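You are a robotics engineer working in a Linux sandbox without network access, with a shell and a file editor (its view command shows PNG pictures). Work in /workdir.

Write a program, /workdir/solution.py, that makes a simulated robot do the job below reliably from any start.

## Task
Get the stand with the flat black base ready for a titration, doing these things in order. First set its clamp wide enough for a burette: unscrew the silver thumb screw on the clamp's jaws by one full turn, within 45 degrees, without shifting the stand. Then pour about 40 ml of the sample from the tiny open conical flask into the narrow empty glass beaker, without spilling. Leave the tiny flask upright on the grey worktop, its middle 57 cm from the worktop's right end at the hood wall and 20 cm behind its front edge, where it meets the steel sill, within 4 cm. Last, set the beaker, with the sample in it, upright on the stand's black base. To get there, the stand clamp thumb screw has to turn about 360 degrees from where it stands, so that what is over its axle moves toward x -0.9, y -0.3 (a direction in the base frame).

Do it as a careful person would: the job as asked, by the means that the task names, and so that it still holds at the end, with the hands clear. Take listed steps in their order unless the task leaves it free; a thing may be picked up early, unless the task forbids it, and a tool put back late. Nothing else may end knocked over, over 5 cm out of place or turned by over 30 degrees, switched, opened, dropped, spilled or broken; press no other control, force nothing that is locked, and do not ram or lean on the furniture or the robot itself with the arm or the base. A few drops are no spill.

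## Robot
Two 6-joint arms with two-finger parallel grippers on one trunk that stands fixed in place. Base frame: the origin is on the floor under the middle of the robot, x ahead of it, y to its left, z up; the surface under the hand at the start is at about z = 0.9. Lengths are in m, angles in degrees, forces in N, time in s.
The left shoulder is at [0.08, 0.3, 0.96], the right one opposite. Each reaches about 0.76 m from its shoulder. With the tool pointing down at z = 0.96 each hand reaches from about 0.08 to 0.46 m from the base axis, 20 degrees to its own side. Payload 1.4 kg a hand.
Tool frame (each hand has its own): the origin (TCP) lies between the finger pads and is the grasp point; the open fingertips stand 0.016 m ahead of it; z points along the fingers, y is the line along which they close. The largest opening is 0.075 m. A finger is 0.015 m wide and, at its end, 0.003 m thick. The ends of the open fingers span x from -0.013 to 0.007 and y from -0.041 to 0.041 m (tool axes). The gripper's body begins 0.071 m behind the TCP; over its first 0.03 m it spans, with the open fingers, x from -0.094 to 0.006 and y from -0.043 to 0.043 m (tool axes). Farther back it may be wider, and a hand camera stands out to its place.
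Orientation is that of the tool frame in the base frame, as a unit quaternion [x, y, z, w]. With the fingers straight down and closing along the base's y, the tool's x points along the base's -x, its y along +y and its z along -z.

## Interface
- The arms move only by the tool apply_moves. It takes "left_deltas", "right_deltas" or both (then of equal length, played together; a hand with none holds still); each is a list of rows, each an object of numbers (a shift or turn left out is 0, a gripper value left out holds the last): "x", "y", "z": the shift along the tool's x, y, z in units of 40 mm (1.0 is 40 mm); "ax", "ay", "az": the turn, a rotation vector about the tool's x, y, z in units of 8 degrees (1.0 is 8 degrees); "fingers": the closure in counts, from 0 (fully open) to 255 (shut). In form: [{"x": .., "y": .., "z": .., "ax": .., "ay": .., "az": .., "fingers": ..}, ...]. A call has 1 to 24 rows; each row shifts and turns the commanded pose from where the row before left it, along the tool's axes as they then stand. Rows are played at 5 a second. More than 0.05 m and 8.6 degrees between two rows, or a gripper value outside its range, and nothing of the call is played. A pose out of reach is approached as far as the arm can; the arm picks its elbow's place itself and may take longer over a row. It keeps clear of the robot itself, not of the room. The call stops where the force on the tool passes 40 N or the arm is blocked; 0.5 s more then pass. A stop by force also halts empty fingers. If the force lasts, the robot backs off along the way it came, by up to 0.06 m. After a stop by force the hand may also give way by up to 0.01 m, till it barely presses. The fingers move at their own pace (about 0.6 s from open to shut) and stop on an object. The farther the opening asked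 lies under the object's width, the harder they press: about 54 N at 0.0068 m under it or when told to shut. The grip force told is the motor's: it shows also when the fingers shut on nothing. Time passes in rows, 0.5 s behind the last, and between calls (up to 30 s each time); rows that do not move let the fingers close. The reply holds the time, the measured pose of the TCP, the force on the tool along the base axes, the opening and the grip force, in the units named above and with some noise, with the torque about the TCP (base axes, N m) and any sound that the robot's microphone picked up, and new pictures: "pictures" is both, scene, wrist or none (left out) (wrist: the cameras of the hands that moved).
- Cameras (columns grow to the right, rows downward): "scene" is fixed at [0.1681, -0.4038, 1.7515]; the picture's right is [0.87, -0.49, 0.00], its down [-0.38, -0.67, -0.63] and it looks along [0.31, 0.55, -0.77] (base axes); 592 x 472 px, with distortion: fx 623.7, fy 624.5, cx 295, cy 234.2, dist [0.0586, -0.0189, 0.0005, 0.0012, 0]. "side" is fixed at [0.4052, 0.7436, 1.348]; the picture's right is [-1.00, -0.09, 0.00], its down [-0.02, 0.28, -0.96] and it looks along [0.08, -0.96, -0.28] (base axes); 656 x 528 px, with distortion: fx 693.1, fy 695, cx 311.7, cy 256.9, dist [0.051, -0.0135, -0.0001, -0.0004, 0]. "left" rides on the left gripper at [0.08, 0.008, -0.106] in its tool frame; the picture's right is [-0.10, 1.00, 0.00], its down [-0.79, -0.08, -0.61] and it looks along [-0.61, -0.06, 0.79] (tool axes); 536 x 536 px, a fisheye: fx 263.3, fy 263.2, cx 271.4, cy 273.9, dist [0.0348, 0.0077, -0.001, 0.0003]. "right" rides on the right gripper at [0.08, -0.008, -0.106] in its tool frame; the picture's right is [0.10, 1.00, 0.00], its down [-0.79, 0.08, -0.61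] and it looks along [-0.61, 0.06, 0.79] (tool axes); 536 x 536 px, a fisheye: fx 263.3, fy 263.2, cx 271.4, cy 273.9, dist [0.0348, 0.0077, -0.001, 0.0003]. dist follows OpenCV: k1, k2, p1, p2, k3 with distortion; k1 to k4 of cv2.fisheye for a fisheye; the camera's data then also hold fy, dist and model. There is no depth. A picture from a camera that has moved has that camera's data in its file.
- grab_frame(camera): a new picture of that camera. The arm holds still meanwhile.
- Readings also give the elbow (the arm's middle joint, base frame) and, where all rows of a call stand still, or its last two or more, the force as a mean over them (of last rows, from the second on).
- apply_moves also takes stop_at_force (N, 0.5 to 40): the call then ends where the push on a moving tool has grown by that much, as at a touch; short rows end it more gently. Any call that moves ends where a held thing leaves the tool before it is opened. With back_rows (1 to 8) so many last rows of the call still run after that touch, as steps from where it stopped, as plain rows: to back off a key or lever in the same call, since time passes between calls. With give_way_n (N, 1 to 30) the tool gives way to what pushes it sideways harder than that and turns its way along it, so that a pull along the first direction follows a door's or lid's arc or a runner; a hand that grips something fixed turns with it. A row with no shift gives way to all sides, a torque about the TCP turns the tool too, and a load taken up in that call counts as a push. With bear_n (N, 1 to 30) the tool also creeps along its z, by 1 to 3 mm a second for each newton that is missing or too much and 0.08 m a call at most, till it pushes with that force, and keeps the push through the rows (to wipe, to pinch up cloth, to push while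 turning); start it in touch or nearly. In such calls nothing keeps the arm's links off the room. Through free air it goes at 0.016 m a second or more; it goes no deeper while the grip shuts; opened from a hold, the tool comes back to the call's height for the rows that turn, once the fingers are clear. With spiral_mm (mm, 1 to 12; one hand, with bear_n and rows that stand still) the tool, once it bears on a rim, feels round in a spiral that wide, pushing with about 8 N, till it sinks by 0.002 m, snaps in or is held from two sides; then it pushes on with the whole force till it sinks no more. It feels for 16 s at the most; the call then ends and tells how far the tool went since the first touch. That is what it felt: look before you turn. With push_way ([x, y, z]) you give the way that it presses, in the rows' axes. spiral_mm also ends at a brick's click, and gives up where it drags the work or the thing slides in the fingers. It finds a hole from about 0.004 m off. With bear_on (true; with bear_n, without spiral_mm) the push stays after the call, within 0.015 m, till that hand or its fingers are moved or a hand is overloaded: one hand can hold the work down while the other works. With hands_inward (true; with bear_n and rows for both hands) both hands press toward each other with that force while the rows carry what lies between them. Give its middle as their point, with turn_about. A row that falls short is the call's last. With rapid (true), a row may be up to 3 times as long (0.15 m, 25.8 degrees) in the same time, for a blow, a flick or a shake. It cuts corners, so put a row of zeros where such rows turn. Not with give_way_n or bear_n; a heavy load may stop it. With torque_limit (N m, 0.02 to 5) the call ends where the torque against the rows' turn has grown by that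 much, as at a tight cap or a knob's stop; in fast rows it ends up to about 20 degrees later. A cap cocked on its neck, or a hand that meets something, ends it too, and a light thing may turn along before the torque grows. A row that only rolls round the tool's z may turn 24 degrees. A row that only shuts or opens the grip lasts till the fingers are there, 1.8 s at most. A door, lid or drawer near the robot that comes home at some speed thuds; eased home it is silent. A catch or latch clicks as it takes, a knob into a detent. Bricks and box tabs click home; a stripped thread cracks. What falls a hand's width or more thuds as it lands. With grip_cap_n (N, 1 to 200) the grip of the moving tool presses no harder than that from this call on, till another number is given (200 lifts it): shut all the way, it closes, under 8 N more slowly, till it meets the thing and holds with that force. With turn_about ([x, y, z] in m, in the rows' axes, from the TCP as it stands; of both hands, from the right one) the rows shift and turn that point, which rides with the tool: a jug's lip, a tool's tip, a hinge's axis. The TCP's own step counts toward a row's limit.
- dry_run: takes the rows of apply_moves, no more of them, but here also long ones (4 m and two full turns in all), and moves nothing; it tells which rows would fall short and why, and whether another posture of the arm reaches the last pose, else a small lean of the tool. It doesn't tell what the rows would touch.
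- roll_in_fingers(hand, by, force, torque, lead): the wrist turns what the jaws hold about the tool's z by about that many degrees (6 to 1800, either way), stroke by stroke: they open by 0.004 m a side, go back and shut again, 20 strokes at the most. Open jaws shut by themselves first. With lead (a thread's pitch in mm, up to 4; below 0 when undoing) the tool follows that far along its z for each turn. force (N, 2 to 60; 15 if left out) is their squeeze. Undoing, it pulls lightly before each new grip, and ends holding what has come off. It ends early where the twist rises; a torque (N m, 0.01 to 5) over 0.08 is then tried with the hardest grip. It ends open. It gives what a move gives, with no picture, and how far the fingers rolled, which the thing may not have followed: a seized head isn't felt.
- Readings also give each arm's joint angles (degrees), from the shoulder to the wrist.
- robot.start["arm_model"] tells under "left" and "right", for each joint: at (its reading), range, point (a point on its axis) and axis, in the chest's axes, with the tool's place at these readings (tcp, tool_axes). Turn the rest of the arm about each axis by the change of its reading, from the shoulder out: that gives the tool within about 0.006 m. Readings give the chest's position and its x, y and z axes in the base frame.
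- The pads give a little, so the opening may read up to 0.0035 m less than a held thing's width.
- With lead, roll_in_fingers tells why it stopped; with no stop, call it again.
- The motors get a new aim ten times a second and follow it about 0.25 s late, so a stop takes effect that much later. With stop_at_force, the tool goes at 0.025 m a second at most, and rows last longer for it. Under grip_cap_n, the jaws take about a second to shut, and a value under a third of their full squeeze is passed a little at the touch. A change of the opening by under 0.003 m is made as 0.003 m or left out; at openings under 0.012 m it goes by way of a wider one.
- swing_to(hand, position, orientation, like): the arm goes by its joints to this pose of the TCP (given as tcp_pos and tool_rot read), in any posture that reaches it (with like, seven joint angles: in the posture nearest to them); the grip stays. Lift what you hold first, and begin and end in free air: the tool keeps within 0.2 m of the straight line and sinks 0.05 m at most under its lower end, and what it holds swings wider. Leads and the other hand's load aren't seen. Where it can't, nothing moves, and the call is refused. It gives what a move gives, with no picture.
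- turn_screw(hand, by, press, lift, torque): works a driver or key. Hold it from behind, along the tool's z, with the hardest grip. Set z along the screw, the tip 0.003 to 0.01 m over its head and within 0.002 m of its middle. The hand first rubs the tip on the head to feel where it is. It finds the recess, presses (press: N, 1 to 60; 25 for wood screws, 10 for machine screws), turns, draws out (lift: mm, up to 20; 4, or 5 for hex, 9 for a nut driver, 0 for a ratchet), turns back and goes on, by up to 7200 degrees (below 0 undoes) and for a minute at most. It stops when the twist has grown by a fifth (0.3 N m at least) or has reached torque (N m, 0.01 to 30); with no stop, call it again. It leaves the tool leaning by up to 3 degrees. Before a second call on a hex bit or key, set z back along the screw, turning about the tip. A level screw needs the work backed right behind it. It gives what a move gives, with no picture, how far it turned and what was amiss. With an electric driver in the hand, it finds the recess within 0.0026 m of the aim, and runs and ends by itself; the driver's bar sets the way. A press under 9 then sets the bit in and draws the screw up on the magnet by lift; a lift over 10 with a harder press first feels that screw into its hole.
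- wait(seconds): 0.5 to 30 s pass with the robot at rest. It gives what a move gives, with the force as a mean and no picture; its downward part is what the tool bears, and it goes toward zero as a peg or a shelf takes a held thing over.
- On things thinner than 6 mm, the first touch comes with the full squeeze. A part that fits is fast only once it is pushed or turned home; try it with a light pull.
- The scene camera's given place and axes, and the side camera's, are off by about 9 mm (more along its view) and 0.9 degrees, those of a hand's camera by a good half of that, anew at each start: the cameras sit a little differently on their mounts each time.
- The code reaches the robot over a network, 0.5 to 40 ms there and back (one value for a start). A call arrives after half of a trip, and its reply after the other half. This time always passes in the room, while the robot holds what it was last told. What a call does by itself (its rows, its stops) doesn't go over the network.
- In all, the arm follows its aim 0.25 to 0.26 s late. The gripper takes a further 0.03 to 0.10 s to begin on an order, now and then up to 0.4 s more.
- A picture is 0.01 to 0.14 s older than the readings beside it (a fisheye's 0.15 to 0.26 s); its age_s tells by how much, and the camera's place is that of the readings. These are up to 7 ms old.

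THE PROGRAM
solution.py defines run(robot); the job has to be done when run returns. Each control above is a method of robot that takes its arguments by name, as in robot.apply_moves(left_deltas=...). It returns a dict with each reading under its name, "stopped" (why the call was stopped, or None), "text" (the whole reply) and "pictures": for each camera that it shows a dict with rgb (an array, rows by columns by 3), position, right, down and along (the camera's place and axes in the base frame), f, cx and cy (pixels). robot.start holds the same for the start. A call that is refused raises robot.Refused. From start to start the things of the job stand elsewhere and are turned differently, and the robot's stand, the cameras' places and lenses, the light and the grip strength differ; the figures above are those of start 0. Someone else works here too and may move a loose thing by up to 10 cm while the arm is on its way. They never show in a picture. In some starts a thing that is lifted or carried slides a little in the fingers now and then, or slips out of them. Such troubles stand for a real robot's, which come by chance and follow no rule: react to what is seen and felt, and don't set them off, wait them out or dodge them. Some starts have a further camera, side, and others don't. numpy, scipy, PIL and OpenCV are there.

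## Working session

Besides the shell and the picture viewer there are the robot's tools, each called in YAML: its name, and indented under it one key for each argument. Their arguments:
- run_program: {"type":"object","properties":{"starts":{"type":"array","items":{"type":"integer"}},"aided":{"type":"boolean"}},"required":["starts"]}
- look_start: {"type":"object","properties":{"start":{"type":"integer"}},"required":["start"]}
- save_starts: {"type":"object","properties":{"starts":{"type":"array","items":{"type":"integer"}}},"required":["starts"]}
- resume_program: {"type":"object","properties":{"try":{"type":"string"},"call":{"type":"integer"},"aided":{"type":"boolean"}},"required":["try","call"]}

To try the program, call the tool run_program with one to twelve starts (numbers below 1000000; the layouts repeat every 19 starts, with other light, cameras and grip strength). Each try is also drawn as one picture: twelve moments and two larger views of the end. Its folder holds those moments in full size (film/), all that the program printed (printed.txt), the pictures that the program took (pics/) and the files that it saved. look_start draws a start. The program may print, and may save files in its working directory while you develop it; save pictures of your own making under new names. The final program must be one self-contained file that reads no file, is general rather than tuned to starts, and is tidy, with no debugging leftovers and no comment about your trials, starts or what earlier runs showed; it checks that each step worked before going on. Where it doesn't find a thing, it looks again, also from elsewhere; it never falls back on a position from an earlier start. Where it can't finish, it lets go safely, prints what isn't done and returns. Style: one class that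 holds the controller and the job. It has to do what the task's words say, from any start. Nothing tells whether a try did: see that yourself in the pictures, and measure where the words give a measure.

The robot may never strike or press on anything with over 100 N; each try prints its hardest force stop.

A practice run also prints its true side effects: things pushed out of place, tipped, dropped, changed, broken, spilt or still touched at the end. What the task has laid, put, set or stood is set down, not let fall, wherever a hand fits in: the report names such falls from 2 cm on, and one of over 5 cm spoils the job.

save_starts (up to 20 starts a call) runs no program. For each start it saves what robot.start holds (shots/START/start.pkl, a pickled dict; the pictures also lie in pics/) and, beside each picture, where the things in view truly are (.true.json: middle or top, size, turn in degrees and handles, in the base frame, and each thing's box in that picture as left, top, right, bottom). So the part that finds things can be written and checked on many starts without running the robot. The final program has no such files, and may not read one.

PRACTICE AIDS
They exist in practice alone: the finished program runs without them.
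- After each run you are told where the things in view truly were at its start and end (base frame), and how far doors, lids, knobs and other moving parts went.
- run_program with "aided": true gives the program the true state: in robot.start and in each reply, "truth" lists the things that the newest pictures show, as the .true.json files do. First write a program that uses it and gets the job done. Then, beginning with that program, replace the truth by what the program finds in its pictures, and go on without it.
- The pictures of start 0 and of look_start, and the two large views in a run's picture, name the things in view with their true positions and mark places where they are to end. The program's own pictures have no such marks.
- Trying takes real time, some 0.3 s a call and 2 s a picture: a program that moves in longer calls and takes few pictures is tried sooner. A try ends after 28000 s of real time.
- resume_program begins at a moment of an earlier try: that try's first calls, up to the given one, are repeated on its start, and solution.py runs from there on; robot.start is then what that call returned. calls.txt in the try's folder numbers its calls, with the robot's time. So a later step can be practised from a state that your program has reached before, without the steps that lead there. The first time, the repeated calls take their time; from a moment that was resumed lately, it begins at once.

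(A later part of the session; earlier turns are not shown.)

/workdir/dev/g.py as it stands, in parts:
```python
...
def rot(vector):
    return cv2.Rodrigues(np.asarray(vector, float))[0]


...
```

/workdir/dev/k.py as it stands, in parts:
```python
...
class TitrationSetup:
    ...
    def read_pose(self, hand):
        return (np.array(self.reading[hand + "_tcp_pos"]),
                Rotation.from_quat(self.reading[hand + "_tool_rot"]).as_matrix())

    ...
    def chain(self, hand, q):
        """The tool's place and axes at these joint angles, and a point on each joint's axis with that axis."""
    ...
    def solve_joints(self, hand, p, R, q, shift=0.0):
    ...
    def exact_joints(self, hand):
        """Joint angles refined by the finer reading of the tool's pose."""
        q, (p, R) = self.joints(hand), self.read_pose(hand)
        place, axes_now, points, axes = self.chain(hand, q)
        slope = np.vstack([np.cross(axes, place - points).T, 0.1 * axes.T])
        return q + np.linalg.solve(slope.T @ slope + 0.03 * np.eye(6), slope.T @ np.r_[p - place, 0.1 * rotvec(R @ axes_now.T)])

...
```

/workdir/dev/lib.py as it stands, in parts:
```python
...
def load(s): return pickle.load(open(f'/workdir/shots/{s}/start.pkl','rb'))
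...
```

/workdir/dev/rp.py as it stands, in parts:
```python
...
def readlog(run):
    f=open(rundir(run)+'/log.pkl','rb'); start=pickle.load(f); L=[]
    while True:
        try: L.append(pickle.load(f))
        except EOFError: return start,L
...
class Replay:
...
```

```bash
cd /workdir/dev; for f in sv.py e8.py e9.py harness.py rp.py ld.py dry.py t23.py t26.py t28.py build.sh; do echo "#### $f"; cat $f; done
```

```text
#### sv.py
SURVEY=[((0.33,0.27,1.12),(0,55,0)),((0.38,0.20,1.20),(-15,25,35)),((0.40,0.12,1.16),(-30,35,70)),((0.36,0.06,1.12),(-45,45,0)),((0.42,0.10,1.10),(-25,60,-20)),((0.40,0.05,1.20),(-15,35,-60)),((0.36,0.12,1.24),(-35,10,-20)),((0.30,0.20,1.18),(-35,45,0))]
def survey(j):
    V=[]
    for h in HANDS:
        p,R=j.pose(h); j.move(h,np.array([min(p[0],0.33),p[1],1.08]),aim(0,65))
    for h,s in(('left',1),('right',-1)):
        for p,a in SURVEY:
            j.move(h,np.array(p)*[1,s,1],aim(a[0]*s,a[1],a[2]*s)); V.append(j.look(h))
        j.move(h,np.array([0.27,0.3*s,1.12]),aim(0,55))
    j.calibrate(V)

def tr(j,name='stand clamp thumb screw'):
    for t in j.reading.get('truth') or []:
        if t['name']==name: return t
    return {}
#### e8.py
TURN=700;STROKES=11

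def dbg(j,tag,ang,err=None):
    v=j.look('right'); t=tr(j); p,R=j.pose('right'); P,_=j.stroke_pose(ang)
    say('  ',tag,round(ang),'TRUE',t.get('now'),round((t.get('now',0)-21)%180,1),t.get('pivot'),j.reading['t'],'w',j.reading['right_grip_width'],j.reading['right_grip_force'],'err',(((p-P)@R if err is None else err)*1000).round(1),j.reading['right_contact_force'])
def run(robot):
    r=Rec(robot); j=TitrationSetup(r); survey(j)
    j.base=j.find_base(j.views)
    j.unscrew_clamp()
    j.move('right',np.array([0.27,-0.3,1.12]),aim(0,55))
#### e9.py
def truepos(j,name):
    T={t['name']:t for t in j.robot.start['truth']}; T.update({t['name']:t for t in j.reading.get('truth') or []})
    g=lambda n:np.array(T[n].get('centre',T[n].get('top')))
    p=j.base[:3]+rot(j.base[3]*Z)@(g(name)-g('retort stand base')-[0.007,0.023,0]); p[2]=j.base[2]-BASE_HEIGHT; return p
def look_pose(target,yaw,pitch,dist,roll=0,up=8):
    R=aim(yaw,pitch,roll); return target-R@(np.array([0.08,0,-0.106])+dist*(turn(Y,-up)@Z)),R
def run(robot):
    r=Rec(robot); j=TitrationSetup(r); survey(j)
    j.base=j.find_base(j.views)
    fl,be=truepos(j,'tiny conical flask'),truepos(j,'narrow beaker'); mid=(fl+be)/2+0.04*Z
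    V=j.view_from('left',[look_pose(mid,y,p,d) for y,p,d in((-10,55,0.22),(-45,55,0.22),(-45,35,0.22),(5,35,0.22),(-15,22,0.22))])
    j.calibrate(V)
    fl,be=truepos(j,'tiny conical flask'),truepos(j,'narrow beaker'); say(fl,be)
    R=aim(-22,20); f=aim(-22,0)[:,2]; hold=np.array([-0.004,0,0.006]); H=0.089; g=fl+H*Z-R@hold
    j.set_opening('left',0.055)
    j.move('left',g-0.06*f+0.01*Z,R); j.look('left')
    j.approach('left',g-0.05*f+0.005*Z,g,R,0.004); j.look('left')
    say('grip',j.grip('left',30.),j.reading['left_grip_force'],j.reading['left_contact_force']); j.look('left')
    j.move('left',g+0.04*Z,speed=0.04); j.look('left'); say('lifted',j.reading['left_grip_width'],j.pose('left')[0]-g,tr(j,'tiny conical flask'))
    j.move('right',*look_pose(be+0.03*Z,25,25,0.3))
    yaw=-40; d=aim(yaw-60,0)[:,2]; n=np.cross(Z,d); R0=aim(yaw,20)
    def pose(t):
        T=turn(n,t); lip=be+(0.081+np.interp(t,[0,50,75],[0.065,0.04,0.027]))*Z-d*np.interp(t,[0,50],[0.07,0.008])
        return lip-T@((0.105-H)*Z+0.0135*d+R0@hold),T@R0
    j.move('left',*pose(0),speed=0.05); t0=0
    for t in (25,50,62,70,76,80,84,88,92,50,0):
        j.follow('left',[pose(t0+(t-t0)*s) for s in eased(1+abs(t-t0)/15)]); t0=t
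        j.call('wait',seconds=2.0); txt=j.reading['text']; j.look('left')
        if 60<t or t==50: j.look('right')
        say(t,(j.pose('left')[0]-pose(t)[0]).round(4),np.degrees(rotvec(j.pose('left')[1]@pose(t)[1].T)).round(1),j.reading['left_grip_width'],tr(j,'tiny conical flask'),[l for l in txt.split('\n') if not l.startswith(('left','right','t:','chest','truth'))])
    j.move('right',np.array([0.27,-0.3,1.12]),aim(0,55))
    goal=j.base[:3]+rot(j.base[3]*Z)@[0.076,0.166,-BASE_HEIGHT]
    R=aim(-30,20); f=aim(-30,0)[:,2]; g=goal+H*Z-R@hold
    j.move('left',g+0.035*Z,R,speed=0.06); j.look('left')
    for dz in (0.01,0.005,0,-0.004,-0.008):
        j.move('left',g+dz*Z,R,speed=0.02); j.call('wait',seconds=0.6); j.look('left'); say('down',dz,(j.pose('left')[0]-g).round(4),j.reading['left_contact_force'],j.reading['left_ft_torque'],tr(j,'tiny conical flask'))
    j.set_opening('left',0.055); j.move('left',g-0.05*f+0.02*Z,R,speed=0.05); j.move('left',g-0.1*f+0.1*Z,R)
    be=truepos(j,'narrow beaker'); j.set_opening('left',OPEN)
    j.view_from('left',[look_pose(be+0.03*Z,y,p,d) for y,p,d in((-10,55,0.2),(-45,45,0.2),(-25,25,0.2))])
    R=aim(-25,30); f=aim(-25,0)[:,2]; hold=np.array([-0.004,0,0.004]); g=be+0.048*Z-R@hold
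    j.approach('left',g-0.06*f+0.01*Z,g,R,0.004); j.look('left')
    say('grip',j.grip('left',20.),j.reading['left_grip_force']); j.look('left')
    j.move('left',g+0.035*Z,speed=0.04); j.look('left'); say('lifted',j.reading['left_grip_width'],j.pose('left')[0]-g,tr(j,'narrow beaker'))
    goal=j.base[:3]+rot(j.base[3]*Z)@[-0.028,-0.018,0]; g=goal+0.048*Z-R@hold
    j.move('left',g+0.017*Z,R,speed=0.05); j.look('left')
    for dz in (0.005,0,-0.004,-0.008):
        j.move('left',g+dz*Z,R,speed=0.02); j.call('wait',seconds=0.6); j.look('left'); say('down',dz,(j.pose('left')[0]-g).round(4),j.reading['left_contact_force'],j.reading['left_ft_torque'],tr(j,'narrow beaker'))
    j.set_opening('left',OPEN); j.move('left',g-0.07*f+0.01*Z,R,speed=0.05); j.move('left',g-0.14*f+0.06*Z,R); j.look('left')
#### harness.py


import pickle as _pk, time as _tm
np.set_printoptions(precision=4,suppress=True,linewidth=200)
class Rec:
    def __init__(s,robot):
        s.r=robot; s.start=robot.start; s.Refused=robot.Refused; s.f=open('log.pkl','wb'); _pk.dump(robot.start,s.f); s.n=0
    def __getattr__(s,name):
        def f(**kw):
            r=getattr(s.r,name)(**kw); s.n+=1; _pk.dump((name,kw,r),s.f); s.f.flush(); return r
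        return f
_dbg=[None]
def say(*a):
    if _dbg[0] is None: _dbg[0]=open('dbg.txt','w')
    print(*a,file=_dbg[0],flush=True)
#### rp.py
import pickle,glob,sys,os,numpy as np
def rundir(run): return sorted(glob.glob(f'/workdir/runs/{run}*'))[0] if not os.path.isdir(f'/workdir/runs/{run}') else f'/workdir/runs/{run}'
def readlog(run):
    f=open(rundir(run)+'/log.pkl','rb'); start=pickle.load(f); L=[]
    while True:
        try: L.append(pickle.load(f))
        except EOFError: return start,L
class End(BaseException): pass
class Replay:
    class Refused(Exception): pass
    def __init__(s,run): s.start,s.L=readlog(run); s.n=0
    def __getattr__(s,name):
        if name.startswith('__'): raise AttributeError(name)
        def f(**kw):
            if s.n>=len(s.L) or s.L[s.n][0]!=name: raise End(f'call {s.n} {name}')
            s.n+=1; return s.L[s.n-1][2]
        return f
#### ld.py
# replay a run through the present solution.py, with hooks
import sys,time,os,pickle; sys.path.insert(0,'/workdir')
from solution import *
import solution as S, rp
from vw import tile
S.say=print
def loadrun(run,groups=(16,6),fresh=False):
    """calibrated job; groups = numbers of consecutive hand views that go into calibrate (None entries skip one)"""
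    r=rp.Replay(run); j=TitrationSetup(r); cache=rp.rundir(run)+'/calib%s.pkl'%'_'.join(map(str,groups))
    def nxt():
        while r.n<len(r.L) and not(r.L[r.n][0]=='grab_frame' and r.L[r.n][1]['camera'] in HANDS): j.reading.update(r.L[r.n][2]); r.n+=1
        return r.L[r.n][1]['camera'] if r.n<len(r.L) else None
    def look():
        h=nxt()
        if h is None: return None
        v=j.look(h); v.call=r.n; v.tool=j.pose(h); v.truth={t['name']:t for t in j.reading.get('truth') or []}; v.t=j.reading['t']; return v
    if os.path.exists(cache) and not fresh:
        j.views=[look() for k in range(sum(groups))]
        A,P=pickle.load(open(cache,'rb')); j.calibrated=True
        for h in HANDS: j.arms[h].errors,j.arms[h].mount=A[h]
        for v,(p,R) in zip(j.views,P): v.p,v.R=p,R; j.blank_hand(v)
    else:
        for n in groups: j.calibrate([look() for k in range(n)])
        pickle.dump(({h:(a.errors,a.mount) for h,a in j.arms.items()},[(v.p,v.R) for v in j.views]),open(cache,'wb'))
    later=[]
    while (v:=look()): later.append(v)
    j.truth={t['name']:t for t in r.start.get('truth') or []}
    return j,later
def crop(v,P,scale,size=(310,300),pts=None,gain=1,label='',up=True):
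    c=project(v,P); u=project(v,np.asarray(P)+0.001*Z)-c; ang=np.degrees(np.arctan2(u[0],-u[1])) if up else 0
    M=cv2.getRotationMatrix2D(tuple(map(float,c)),ang,scale); M[:,2]+=np.array(size)/2-c
    im=cv2.warpAffine(np.ascontiguousarray(v.rgb[...,::-1]),M,size,flags=cv2.INTER_CUBIC); im=(255*(im/255)**(1/gain)).astype(np.uint8)
    for k,Q in enumerate([] if pts is None else pts if isinstance(pts,list) else [pts]):
        for u in project(v,Q).reshape(-1,2): cv2.circle(im,tuple(np.round(M@[*u,1]).astype(int)),1,[(0,0,255),(0,255,0),(255,0,255)][k%3],-1)
    cv2.putText(im,label,(3,14),0,0.45,(0,255,255),1)
    return im
def fingers(v):
    c=along_line(FINGER_OUTLINE+v.opening/2*Y,0.002)[0]; c=np.vstack([c,c*[1,-1,1]]); return v.tool[0]+c@v.tool[1].T
#### dry.py
# kinematic dry run helpers
import sys; sys.path.insert(0,'/workdir')
from solution import *
import solution as S, pickle
S.say=lambda *a:None
OFF=((0,0),(0,-.05),(0,-.1),(.05,-.05),(.05,0),(.05,.05))
class Fake:
    Refused=Exception
    def __init__(s,i): s.start=pickle.load(open(f'/workdir/shots/{i}/start.pkl','rb'))
def fake(i=0,verbose=False):
    j=TitrationSetup(Fake(i)); j.trail=[]
    def play(hand,poses,**o):
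        q=j.joints(hand)
        for p,R in poses: q=j.solve_joints(hand,p,R,q); j.trail.append((hand,q))
        j.arms[hand].command=(p,R); j.reading[hand+'_tcp_pos']=p; j.reading[hand+'_tool_rot']=Rotation.from_matrix(R).as_quat(); j.reading[hand+'_joint angles']=np.insert(np.degrees(q),2,0)
        if verbose: print(hand,len(poses),p.round(3),np.degrees(q).round())
        return True
    j.play=play; j.look=lambda h:None; j.calibrate=lambda v:None; j.set_opening=lambda *a,**k:0.03; j.grip=lambda *a:0.017
    return j
#### t23.py
from dry import *
import json,glob
class R0: pass
for i in (0,4,5):
    j=fake(i); T=[t for f in glob.glob(f'/workdir/shots/{i}/pics/*.true.json') for t in (lambda d:d if isinstance(d,list) else d['things'])(json.load(open(f)))]
    j.robot.start['truth']=T; b=[t for t in T if t['name']=='retort stand base'][0]['top']
    j.find_base=lambda v:np.r_[np.array(b)+[0.007,0.023,0],0]; j.call=lambda *a,**k:None; j.reading['text']=''
    S.Rec=lambda r:r; S.TitrationSetup=lambda r:j
    try: run(None)
    except Trouble as e: print(e)
    Q=np.degrees([q for h,q in j.trail if h=='left']); print(i,Q.min(0).round(),Q.max(0).round())
#### t26.py
from ld import *
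S.say=lambda *a:None
for run in sys.argv[1:]:
    j,L=loadrun(run,(16,)); b=j.find_base(j.views[:16]); T=j.truth
    if not T: continue
    f=lambda n:b[:3]+rot(b[3]*Z)@(np.array(T[n]['centre'])-T['retort stand base']['top']-[0.007,0.023,0])
    for shape,n in((FLASK,'tiny conical flask'),(BEAKER,'narrow beaker')):
        t0=time.time()
        C=b[:3]+grid(np.arange(-0.14,0.2,0.021),np.arange(-0.2,0.36,0.021),[-BASE_HEIGHT])
        P,s=j.glass_scores(shape,j.views[:8],C,grid(span(0.009,0.003),span(0.009,0.003),[0]),1.2)
        p=P[s.argmax()]; far=np.linalg.norm(P-p,axis=1)>0.03; q=P[far][s[far].argmax()]
        P2,s2=j.glass_scores(shape,j.views[:8],p[None],grid(*[span(0.006,0.001)]*3),0.7)
        p2=P2[s2.argmax()]
        print(run,shape.name,'%.3f %.3f'%(s.max(),s[far].max()),(q-b[:3])[:2].round(2),'%.3f'%s2.max(),((p2-f(n))[:2]*1000).round(),round((p2[2]-b[2]+BASE_HEIGHT)*1000),round(time.time()-t0,1))
#### t28.py
from ld import *
r=rp.Replay(sys.argv[1]); j=TitrationSetup(r); h='left'; p,R=j.read_pose(h)
for i,(n,kw,rep) in enumerate(r.L[:int(sys.argv[3])]):
    j.reading.update(rep)
    if n=='apply_moves' and h+'_deltas' in kw:
        for row in kw[h+'_deltas']:
            g=lambda *k:np.array([row.get(x,0) for x in k]); p=p+R@g('x','y','z')*0.04; R=R@rot(np.radians(8*g('ax','ay','az')))
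        if rep['stopped']: p,R=j.read_pose(h)
        q=j.exact_joints(h); qc=j.solve_joints(h,p,R,q); P,RR,pts,ax=j.chain(h,q)
        tau=(ax*np.cross(P+RR@[0.05,0,0.02]-pts,-Z)).sum(1)
        if i>=int(sys.argv[2]): print(i,rep['left_grip_width'],np.degrees(qc-q).round(2),tau.round(2),rep['left_contact_force'],rep['left_ft_torque'])
#### build.sh
#!/bin/bash
cd /workdir/dev; cat "$@" > ../solution.py; python3 -m py_compile ../solution.py
```

```bash
cd /workdir/dev; export OMP_NUM_THREADS=1; python3 t28.py 015 60 140 | cut -c1-170; cat vw.py | head -40
```

```text
62 0.0272 [ 0.32  0.27 -1.13 -0.41  1.14 -0.76] [ 0.    0.39  0.38  0.14 -0.07  0.06] [-2.0, 2.8, -3.0] [-0.15, 0.01, -0.04]
66 0.0272 [ 0.93  1.14 -1.79  0.26  3.18 -1.87] [ 0.    0.38  0.36  0.11 -0.09  0.07] [-2.8, 3.5, -2.6] [-0.13, 0.0, -0.05]
70 0.0272 [ 3.04  3.77 -3.02  1.21  9.26 -5.92] [ 0.    0.38  0.36  0.11 -0.09  0.07] [-1.5, 3.0, -1.8] [-0.16, 0.01, -0.02]
74 0.0272 [ 4.43  5.8  -3.85  1.66 13.7  -9.  ] [ 0.    0.38  0.36  0.11 -0.09  0.07] [-1.2, 2.4, -2.8] [-0.11, 0.01, -0.03]
78 0.0272 [  5.32   7.06  -4.55   2.14  16.63 -11.09] [ 0.    0.38  0.36  0.11 -0.09  0.07] [-1.5, 2.2, -2.0] [-0.11, 0.04, -0.03]
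82 0.0272 [  6.13   8.35  -5.19   2.46  19.52 -13.25] [ 0.    0.38  0.36  0.11 -0.09  0.07] [-1.9, 2.5, -1.4] [-0.15, 0.0, -0.04]
86 0.0272 [  6.9    9.62  -5.72   2.6   22.37 -15.5 ] [ 0.    0.39  0.36  0.12 -0.09  0.07] [-1.3, 1.8, -1.3] [-0.11, 0.01, -0.05]
90 0.0272 [  7.59  10.82  -6.07   2.05  25.17 -17.75] [ 0.    0.39  0.36  0.12 -0.09  0.07] [-1.9, 2.5, -2.4] [-0.16, 0.02, -0.05]
94 0.0272 [ 11.62   5.73 -11.62  13.35  25.09 -18.87] [ 0.    0.41  0.43  0.19 -0.01  0.02] [3.2, -2.2, -0.6] [0.05, 0.08, 0.04]
98 0.0272 [  8.11 -14.87 -15.67  49.85  14.45 -35.99] [ 0.    0.39  0.36  0.19 -0.   -0.04] [-0.8, 0.0, 4.6] [0.32, 0.42, -0.02]
102 0.0272 [ 14.05   3.46 -48.18  81.35  27.29 -50.34] [ 0.    0.39  0.31  0.18 -0.05 -0.05] [-0.1, 5.7, 12.2] [1.47, 1.3, -0.71]
from lib import *
_D={}
def getlog(run):
    if run not in _D: _D[run]=pickle.load(open(run+'/log.pkl','rb'))
    return _D[run]
VS=pickle.load(open('/workdir/dev/views.pkl','rb'))
def view(run,i):
    v=[v for v in VS if v['run'].endswith(run) and v['i']==i][0]
    return Cam(getlog(v['run'])['log'][i]['pic']).moved(v['R'],v['p'])
def rect(c,o,u,v,ur,vr,res,grid=0.01,gain=1.0,label=''):
    us=np.arange(ur[0],ur[1],res); vs=np.arange(vr[1],vr[0],-res)
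    P=np.asarray(o,float)+us[None,:,None]*np.asarray(u,float)+vs[:,None,None]*np.asarray(v,float)
    uv=c.proj(P).astype(np.float32); im=cv2.remap(np.ascontiguousarray(c.rgb[...,::-1]),uv[...,0],uv[...,1],cv2.INTER_CUBIC)
    im=(255*(im/255.)**(1/gain)).astype(np.uint8)
    if grid:
        for a in np.arange(np.ceil(ur[0]/grid),ur[1]/grid):
            for b in np.arange(np.ceil(vr[0]/grid),vr[1]/grid):
                x,y=int(round((a*grid-ur[0])/res)),int(round((vr[1]-b*grid)/res))
                cv2.circle(im,(x,y),2 if a%5==0 and b%5==0 else 1,(0,0,255) if a==0 or b==0 else (0,255,0),-1)
    cv2.putText(im,label,(4,16),0,0.5,(0,255,255),1)
    return im
def tile(T,name='a',W=1900):
    h=max(t.shape[0] for t in T); w=max(t.shape[1] for t in T); n=max(1,min(len(T),W//w))
    M=np.zeros((h*((len(T)+n-1)//n),w*n,3),np.uint8)
    for j,t in enumerate(T): M[h*(j//n):h*(j//n)+t.shape[0],w*(j%n):w*(j%n)+t.shape[1]]=t
    cv2.imwrite(f'/workdir/pics/{name}.png',M)
```

View /workdir/start0/pics/000_scene.png

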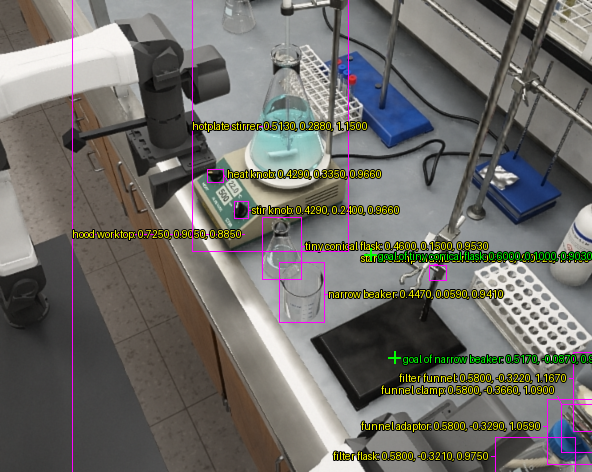

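```bash
cd /workdir/dev; export OMP_NUM_THREADS=1; python3 t28.py 015 0 63 | cut -c1-170; cat ../runs/015*/dbg.txt | cut -c1-330 | head -20
```

```text
0 0.075 [-0.19 -0.8   0.75 -0.55 -0.32 -0.27] [ 0.    0.19  0.26  0.03 -0.    0.  ] [2.0, -0.1, 2.4] [0.05, 0.07, 0.03]
2 0.075 [ 0.22  0.11 -0.52 -0.41  0.25  0.11] [ 0.    0.23  0.29  0.08 -0.   -0.  ] [-0.6, 1.5, -1.2] [-0.04, 0.05, -0.02]
4 0.075 [ 0.38 -0.43  0.41 -0.51  0.05 -0.42] [ 0.    0.31  0.41  0.19 -0.03  0.05] [2.0, 0.1, 2.6] [-0.01, 0.06, 0.04]
6 0.075 [ 0.28  0.44 -0.23  0.16 -0.21 -0.27] [ 0.    0.36  0.42  0.19 -0.06  0.07] [-1.4, 1.8, -3.3] [-0.04, -0.02, 0.01]
8 0.075 [-0.22  0.12 -0.05 -0.18 -0.33  0.25] [0.   0.35 0.35 0.12 0.01 0.  ] [-2.3, 1.3, -3.1] [0.0, -0.1, 0.02]
10 0.075 [-0.31  0.71 -0.9   0.61  0.23  0.27] [ 0.    0.36  0.28  0.06  0.03 -0.02] [-4.6, 2.5, -4.0] [0.01, -0.08, -0.03]
12 0.075 [ 0.15 -0.4  -0.33 -0.22  0.28  0.34] [ 0.    0.42  0.42  0.21  0.02 -0.07] [1.5, -1.7, 2.7] [0.04, 0.04, -0.06]
14 0.075 [-0.48 -0.11 -0.12 -0.25 -0.63 -0.2 ] [ 0.    0.34  0.45  0.23  0.01 -0.03] [0.7, -2.5, 3.6] [0.04, 0.09, 0.05]
16 0.075 [-0.32 -0.04 -0.14  0.25 -0.16 -0.62] [0.   0.22 0.3  0.11 0.01 0.  ] [-0.8, -0.7, -4.4] [-0.07, -0.01, 0.04]
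18 0.075 [-0.47 -0.19  0.4   0.13  0.23  0.24] [ 0.    0.16  0.28  0.08  0.   -0.  ] [1.3, -1.9, 1.1] [0.02, -0.03, -0.08]
36 0.075 [ 0.16  0.68 -0.7  -0.52  0.13 -0.07] [ 0.    0.38  0.33  0.08 -0.   -0.  ] [-3.2, 2.3, -2.5] [0.01, 0.04, -0.06]
38 0.075 [-0.35  0.68 -0.92  0.59 -0.57 -0.71] [ 0.    0.37  0.32  0.08  0.01 -0.  ] [-3.3, 0.8, -1.3] [0.04, -0.03, 0.07]
40 0.075 [-0.31 -0.45  0.17 -0.34 -0.33  0.15] [ 0.    0.35  0.4   0.15  0.03 -0.  ] [2.8, -1.5, 2.0] [0.07, 0.05, 0.04]
42 0.075 [ 0.27  0.4  -0.65  0.41  0.53  0.38] [ 0.    0.36  0.38  0.13 -0.05 -0.01] [-2.4, 3.5, -2.2] [-0.04, -0.06, -0.06]
44 0.075 [-0.43 -0.33  0.42 -0.68 -0.55 -0.37] [ 0.    0.34  0.45  0.2  -0.02 -0.  ] [0.8, -2.7, 0.8] [-0.03, 0.02, 0.07]
46 0.0549 [-0.41 -0.18  0.08 -0.36 -0.57 -0.42] [ 0.    0.34  0.45  0.2  -0.02 -0.  ] [0.7, -1.0, 1.6] [0.0, 0.03, 0.05]
47 0.0549 [-0.42  0.73  0.14 -0.74 -0.56 -0.25] [ 0.    0.34  0.46  0.22  0.   -0.  ] [-1.0, -0.7, 2.1] [-0.02, 0.05, 0.05]
49 0.0549 [-0.4   0.59 -0.97 -0.78 -0.53 -0.08] [ 0.    0.35  0.45  0.22  0.   -0.  ] [-3.1, 0.7, -1.3] [0.0, 0.05, 0.03]
50 0.0549 [-0.07  0.33 -0.61 -0.66 -0.24  0.24] [ 0.    0.41  0.44  0.22  0.   -0.  ] [-3.1, 2.0, -0.8] [0.05, 0.05, -0.02]
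52 0.0272 [-0.08  0.31 -0.58  0.05 -0.15  0.03] [ 0.    0.41  0.45  0.22  0.   -0.  ] [-1.7, 1.0, -0.1] [-0.04, -0.09, 0.0]
55 0.0272 [ 0.1  -0.68 -1.16 -0.93 -0.14 -0.15] [ 0.    0.4   0.46  0.22  0.   -0.  ] [-0.2, 0.0, -2.6] [0.0, -0.08, 0.01]
58 0.0272 [-0.33  0.35 -1.05 -1.15 -0.77 -0.47] [ 0.    0.4   0.44  0.19  0.03 -0.  ] [-3.4, 0.1, -2.9] [-0.06, -0.07, 0.05]
59 0.0272 [ 0.18  0.19 -1.21 -0.53  0.25 -0.84] [ 0.    0.4   0.43  0.18 -0.01  0.03] [-3.0, 1.6, -3.7] [-0.12, -0.05, -0.02]
62 0.0272 [ 0.32  0.27 -1.13 -0.41  1.14 -0.76] [ 0.    0.39  0.38  0.14 -0.07  0.06] [-2.0, 2.8, -3.0] [-0.15, 0.01, -0.04]
base 1.2663774 [ 0.5189 -0.0625  0.9136  0.0018] 0.894983030488431
[0.4545 0.1514 0.8956] [0.4417 0.0604 0.8956]
      miss [ 0.3 -0.   2.5] [0. 0. 0.]
grip 0.0272 26.8 [-1.3, 1.1, 0.3]
lifted 0.0272 [-0.0046  0.003   0.0291] {'name': 'tiny conical flask', 'centre': [0.452, 0.153, 0.981], 'size': [0.065, 0.065, 0.105], 'yaw': -90.0, 'tilt': 2, 'foot_top_z': [0.927, 1.035]}
25 [-0.0046  0.0022 -0.0115] [0.5 2.2 0.3] 0.0272 {'name': 'tiny conical flask', 'centre': [0.453, 0.136, 0.981], 'size': [0.065, 0.065, 0.105], 'yaw': -110.0, 'tilt': 25, 'foot_top_z': [0.916, 1.045]} []
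50 [-0.0038  0.0016 -0.0099] [ 0.4  1.9 -0.2] 0.0272 {'name': 'tiny conical flask', 'centre': [0.451, 0.117, 0.988], 'size': [0.065, 0.065, 0.105], 'yaw': -115.0, 'tilt': 50, 'foot_top_z': [0.925, 1.051]} []
62 [-0.0037  0.0013 -0.0095] [-2.1  2.2 -0.4] 0.0272 {'name': 'tiny conical flask', 'centre': [0.452, 0.119, 0.992], 'size': [0.065, 0.065, 0.105], 'yaw': -118.0, 'tilt': 59, 'foot_top_z': [0.932, 1.051]} []
70 [-0.0035  0.0022 -0.0084] [-10.    3.6  -0.3] 0.0272 {'name': 'tiny conical flask', 'centre': [0.452, 0.118, 0.992], 'size': [0.065, 0.065, 0.105], 'yaw': -118.0, 'tilt': 59, 'foot_top_z': [0.932, 1.051]} []
76 [-0.0032  0.0031 -0.0079] [-15.9   4.6  -0.2] 0.0272 {'name': 'tiny conical flask', 'centre': [0.452, 0.118, 0.992], 'size': [0.065, 0.065, 0.105], 'yaw': -118.0, 'tilt': 59, 'foot_top_z': [0.933, 1.051]} []
80 [-0.003   0.0037 -0.0091] [-19.9   5.3  -0.2] 0.0272 {'name': 'tiny conical flask', 'centre': [0.452, 0.118, 0.992], 'size': [0.065, 0.065, 0.105], 'yaw': -118.0, 'tilt': 59, 'foot_top_z': [0.933, 1.051]} []
84 [-0.0027  0.0046 -0.0104] [-23.8   6.   -0.1] 0.0272 {'name': 'tiny conical flask', 'centre': [0.452, 0.117, 0.992], 'size': [0.065, 0.065, 0.105], 'yaw': -118.0, 'tilt': 59, 'foot_top_z': [0.933, 1.051]} []
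88 [-0.0024  0.0054 -0.0116] [-27.7   6.7  -0.1] 0.0272 {'name': 'tiny conical flask', 'centre': [0.452, 0.117, 0.992], 'size': [0.065, 0.065, 0.105], 'yaw': -118.0, 'tilt': 59, 'foot_top_z': [0.933, 1.052]} []
92 [-0.0021  0.0065 -0.0127] [-31.6   7.4  -0.1] 0.0272 {'name': 'tiny conical flask', 'centre': [0.453, 0.117, 0.992], 'size': [0.065, 0.065, 0.105], 'yaw': -118.0, 'tilt': 59, 'foot_top_z': [0.933, 1.052]} []
50 [-0.0029  0.0081 -0.0207] [-30.9   7.7   1.7] 0.0272 {'name': 'tiny conical flask', 'centre': [0.448, 0.107, 0.967], 'size': [0.065, 0.065, 0.105], 'yaw': -109.0, 'tilt': 18, 'foot_top_z': [0.905, 1.03]} []
0 [ 0.003   0.0013 -0.0325] [-32.2   5.2   0.7] 0.0272 {'name': 'tiny conical flask', 'centre': [0.461, 0.128, 0.966], 'size': [0.065, 0.065, 0.105], 'yaw': -110.0, 'tilt': 33, 'foot_top_z': [0.902, 1.031]} []
```

```bash
cd /workdir/dev; export OMP_NUM_THREADS=1; cat > t29.py <<'E'
import rp,sys,glob,re,collections
C=collections.Counter(); ex={}
for d in sorted(glob.glob('/workdir/runs/0*')):
    try: start,L=rp.readlog(d.split('/')[-1])
    except Exception as e: continue
    for i,x in enumerate(L):
        if not isinstance(x,tuple): continue
        n,kw,r=x
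        for l in r['text'].split('\n'):
            if l.startswith(('left_','right_','t:','chest','truth')): continue
            k=re.sub(r'[-\d.]+','#',l)[:90]; C[k]+=1; ex[k]=(d[-10:],i,l[:400],r['stopped'])
for k,c in C.most_common(): print(c,ex[k])
E
python3 t29.py | head -40; cat ../runs/015*/printed.txt | head -40; ls ../runs/015*/
```

```text
1878 ('015_start0', 101, "right joints allow a turn about the tool's z of: [130.0, -130.0]", None)
1282 ('015_start0', 103, 'taken', None)
238 ('015_start0', 102, "left joints allow a turn about the tool's z of: [70.0, -10.0]", None)
34 ('014_start5', 89, 'stopped in row 1 (right hand): the held thing left the tool; the commanded pose is now the measured one', 'stopped in row 1 (right hand): the held thing left the tool; the commanded pose is now the measured one')
1 ('015_start0', 70, 'left hand out of reach, approached as far as the arm can: row 1 (row 1: the arm would meet the other arm; short by 0.004 m and 1.0 degrees)', None)
1 ('015_start0', 102, 'left hand out of reach, approached as far as the arm can: row 3 (row 3: joint 4 at its end (1 is at the shoulder); short by 0.007 m and 7.0 degrees)', None)
Traceback (most recent call last):
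  File "solution.py", line 735, in run
    j.move('left',g+dz*Z,R,speed=0.02); j.call('wait',seconds=0.6); j.look('left'); say('down',dz,(j.pose('left')[0]-g).round(4),j.reading['left_contact_force'],j.reading['left_ft_torque'],tr(j,'tiny conical flask'))
    ~~~~~~^^^^^^^^^^^^^^^^^^^^^^^^^^^^
  File "solution.py", line 288, in move
    if not self.follow(hand, [(p0 + share * (p - p0), R0 @ rot(share * twist)) for share in shares]):
           ~~~~~~~~~~~^^^^^^^^^^^^^^^^^^^^^^^^^^^^^^^^^^^^^^^^^^^^^^^^^^^^^^^^^^^^^^^^^^^^^^^^^^^^^^
  File "solution.py", line 277, in follow
    wanted = self.motor_angles(hand, p, R, q)
  File "solution.py", line 236, in motor_angles
    q = self.solve_joints(hand, p, R, near + bend, shift=bend)
  File "solution.py", line 206, in solve_joints
    raise Trouble(f"the {hand} hand does not reach {np.round(p, 3)}")
<run_path>.Trouble: the left hand does not reach [0.463 0.15  1.015]
calib16.pkl
calib16_5.pkl
calls.txt
dbg.txt
film
film.png
log.pkl
pics
printed.txt
solution.py
```

```bash
cd /workdir/dev; export OMP_NUM_THREADS=1; ls ../runs/015*/film ../runs/015*/pics | head -40; python3 - <<'E'
import pickle,numpy as np
P=pickle.load(open('places.pkl','rb'))
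print(type(P)); 
for k in (P.items() if isinstance(P,dict) else enumerate(P)): print(k)
E
```

```text
../runs/015_start0/film:
00_0s.png
01_14s.png
02_26s.png
03_39s.png
04_51s.png
05_76s.png
06_90s.png
07_102s.png
08_115s.png
09_131s.png
10_148s.png
11_163s.png

../runs/015_start0/pics:
000_left.json
000_left.png
000_right.json
000_right.png
000_scene.json
000_scene.png
000_side.json
000_side.png
004_left.json
004_left.png
007_left.json
007_left.png
009_left.json
009_left.png
012_left.json
012_left.png
014_left.json
014_left.png
017_left.json
017_left.png
019_left.json
019_left.png
022_left.json
022_left.png
025_right.json
<class 'list'>
(0, (array([0.46, 0.15]), array([0.447, 0.059]), array([0.6, 0.1])))
(1, (array([0.51, 0.1 ]), array([0.49 , 0.012]), array([0.65, 0.05])))
(2, (array([0.514, 0.205]), array([0.478, 0.106]), array([0.65, 0.15])))
(3, (array([0.517, 0.15 ]), array([0.447, 0.055]), array([0.6, 0.1])))
(4, (array([0.481, 0.051]), array([ 0.474, -0.044]), array([0.6, 0. ])))
(5, (array([0.51, 0.2 ]), array([0.498, 0.118]), array([0.65, 0.15])))
(6, (array([0.578, 0.11 ]), array([0.491, 0.031]), array([0.65, 0.05])))
(7, (array([0.491, 0.16 ]), array([0.503, 0.057]), array([0.6, 0.1])))
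(8, (array([0.516, 0.061]), array([ 0.447, -0.043]), array([0.6, 0. ])))
(9, (array([0.502, 0.201]), array([0.482, 0.107]), array([0.65, 0.15])))
(10, (array([0.542, 0.096]), array([0.48, 0.  ]), array([0.65, 0.05])))
(11, (array([0.534, 0.147]), array([0.48, 0.05]), array([0.65, 0.1 ])))
(12, (array([0.481, 0.047]), array([ 0.462, -0.045]), array([0.6, 0. ])))
(13, (array([0.448, 0.108]), array([0.482, 0.012]), array([0.6 , 0.05])))
(14, (array([0.48 , 0.057]), array([ 0.507, -0.033]), array([0.6, 0. ])))
(15, (array([0.531, 0.153]), array([0.433, 0.092]), array([0.6, 0.1])))
(16, (array([0.55 , 0.151]), array([0.545, 0.05 ]), array([0.65, 0.1 ])))
(17, (array([0.5  , 0.162]), array([0.442, 0.062]), array([0.6, 0.1])))
(18, (array([0.478, 0.146]), array([0.469, 0.056]), array([0.6, 0.1])))
```

View /workdir/start0/pics/000_side.png

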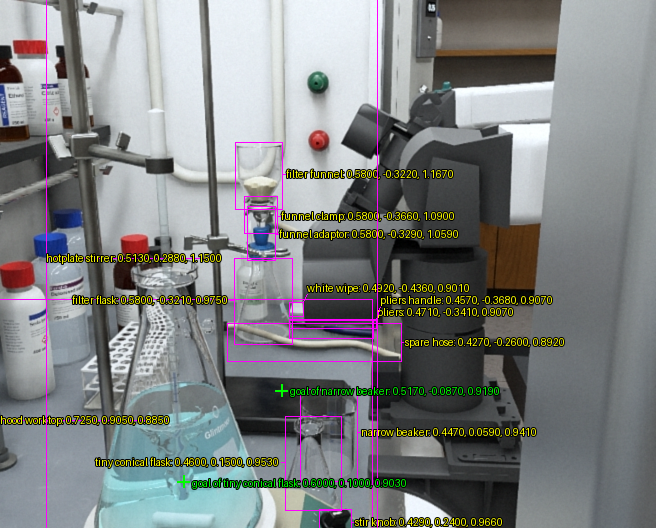

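```bash
cd /workdir/dev; python3 - <<'E'
import cv2,glob,numpy as np
fs=sorted(glob.glob('/workdir/runs/015*/film/*.png')); ims=[cv2.imread(f) for f in fs]; print(ims[0].shape)
M=np.hstack([ims[5],ims[6]]); cv2.imwrite('/workdir/pics/a.png',M)
E
```

```text
(400, 640, 3)
```

View /workdir/pics/a.png

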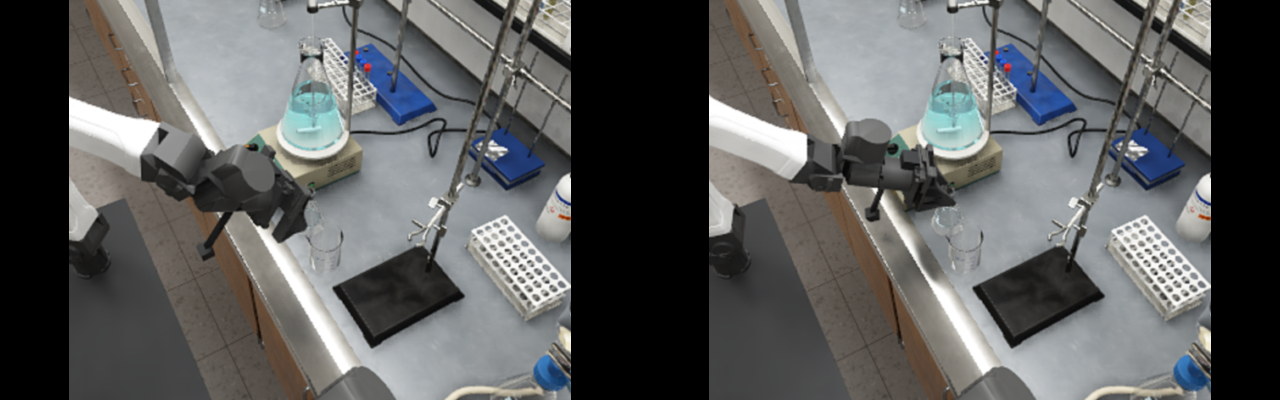

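```bash
cd /workdir/dev; export OMP_NUM_THREADS=1; cat > t30.py <<'E'
from ld import *
for run,h in (('015','left'),('014','right'),('013','right')):
    r=rp.Replay(run); j=TitrationSetup(r); p,R=j.read_pose(h); A=[];B=[]
    for i,(n,kw,rep) in enumerate(r.L):
        j.reading.update(rep)
        if 'out of reach' in rep['text']: break
        if n=='apply_moves' and h+'_deltas' in kw:
            for row in kw[h+'_deltas']:
                g=lambda *k:np.array([row.get(x,0) for x in k]); p=p+R@g('x','y','z')*0.04; R=R@rot(np.radians(8*g('ax','ay','az')))
            if rep['stopped']: break
            q=j.exact_joints(h); qc=j.solve_joints(h,p,R,q); P,RR,pts,ax=j.chain(h,q)
            tau=np.cross(ax,P-pts)@rep[h+'_contact_force']+ax@rep[h+'_ft_torque']
            A.append(np.degrees(qc-q)); B.append(tau)
    A=np.array(A);B=np.array(B)
    print(run,len(A))
    for k in range(6):
        c=np.polyfit(B[:,k],A[:,k],1); print('  j',k,c.round(2),np.std(A[:,k]-np.polyval(c,B[:,k])).round(2),np.std(A[:,k]).round(2),np.std(B[:,k]).round(2))
E
python3 t30.py
```

```text
015 25
  j 0 [-0.82 -0.07] 0.19 0.35 0.36
  j 1 [0.3  0.06] 0.45 0.48 0.55
  j 2 [-0.41 -0.21] 0.39 0.62 1.19
  j 3 [ 0.16 -0.32] 0.45 0.46 0.73
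  j 4 [2.46 0.05] 0.69 0.78 0.14
  j 5 [-3.01 -0.12] 0.37 0.49 0.1
014 42
  j 0 [-0.03  0.19] 0.22 0.22 0.57
  j 1 [-0.09  0.41] 0.76 0.76 0.89
  j 2 [-0.42 -0.55] 0.91 1.03 1.16
  j 3 [0.23 0.3 ] 0.66 0.7 0.88
  j 4 [-0.35  0.07] 0.41 0.42 0.26
  j 5 [0.33 0.07] 0.44 0.45 0.16
013 22
  j 0 [-0.12  0.26] 0.22 0.22 0.45
  j 1 [0.05 0.16] 0.46 0.46 0.78
  j 2 [-0.28  0.19] 0.49 0.6 1.21
  j 3 [ 0.06 -0.13] 0.43 0.43 0.89
  j 4 [-0.14  0.18] 0.35 0.35 0.24
  j 5 [0.09 0.01] 0.4 0.4 0.17
```

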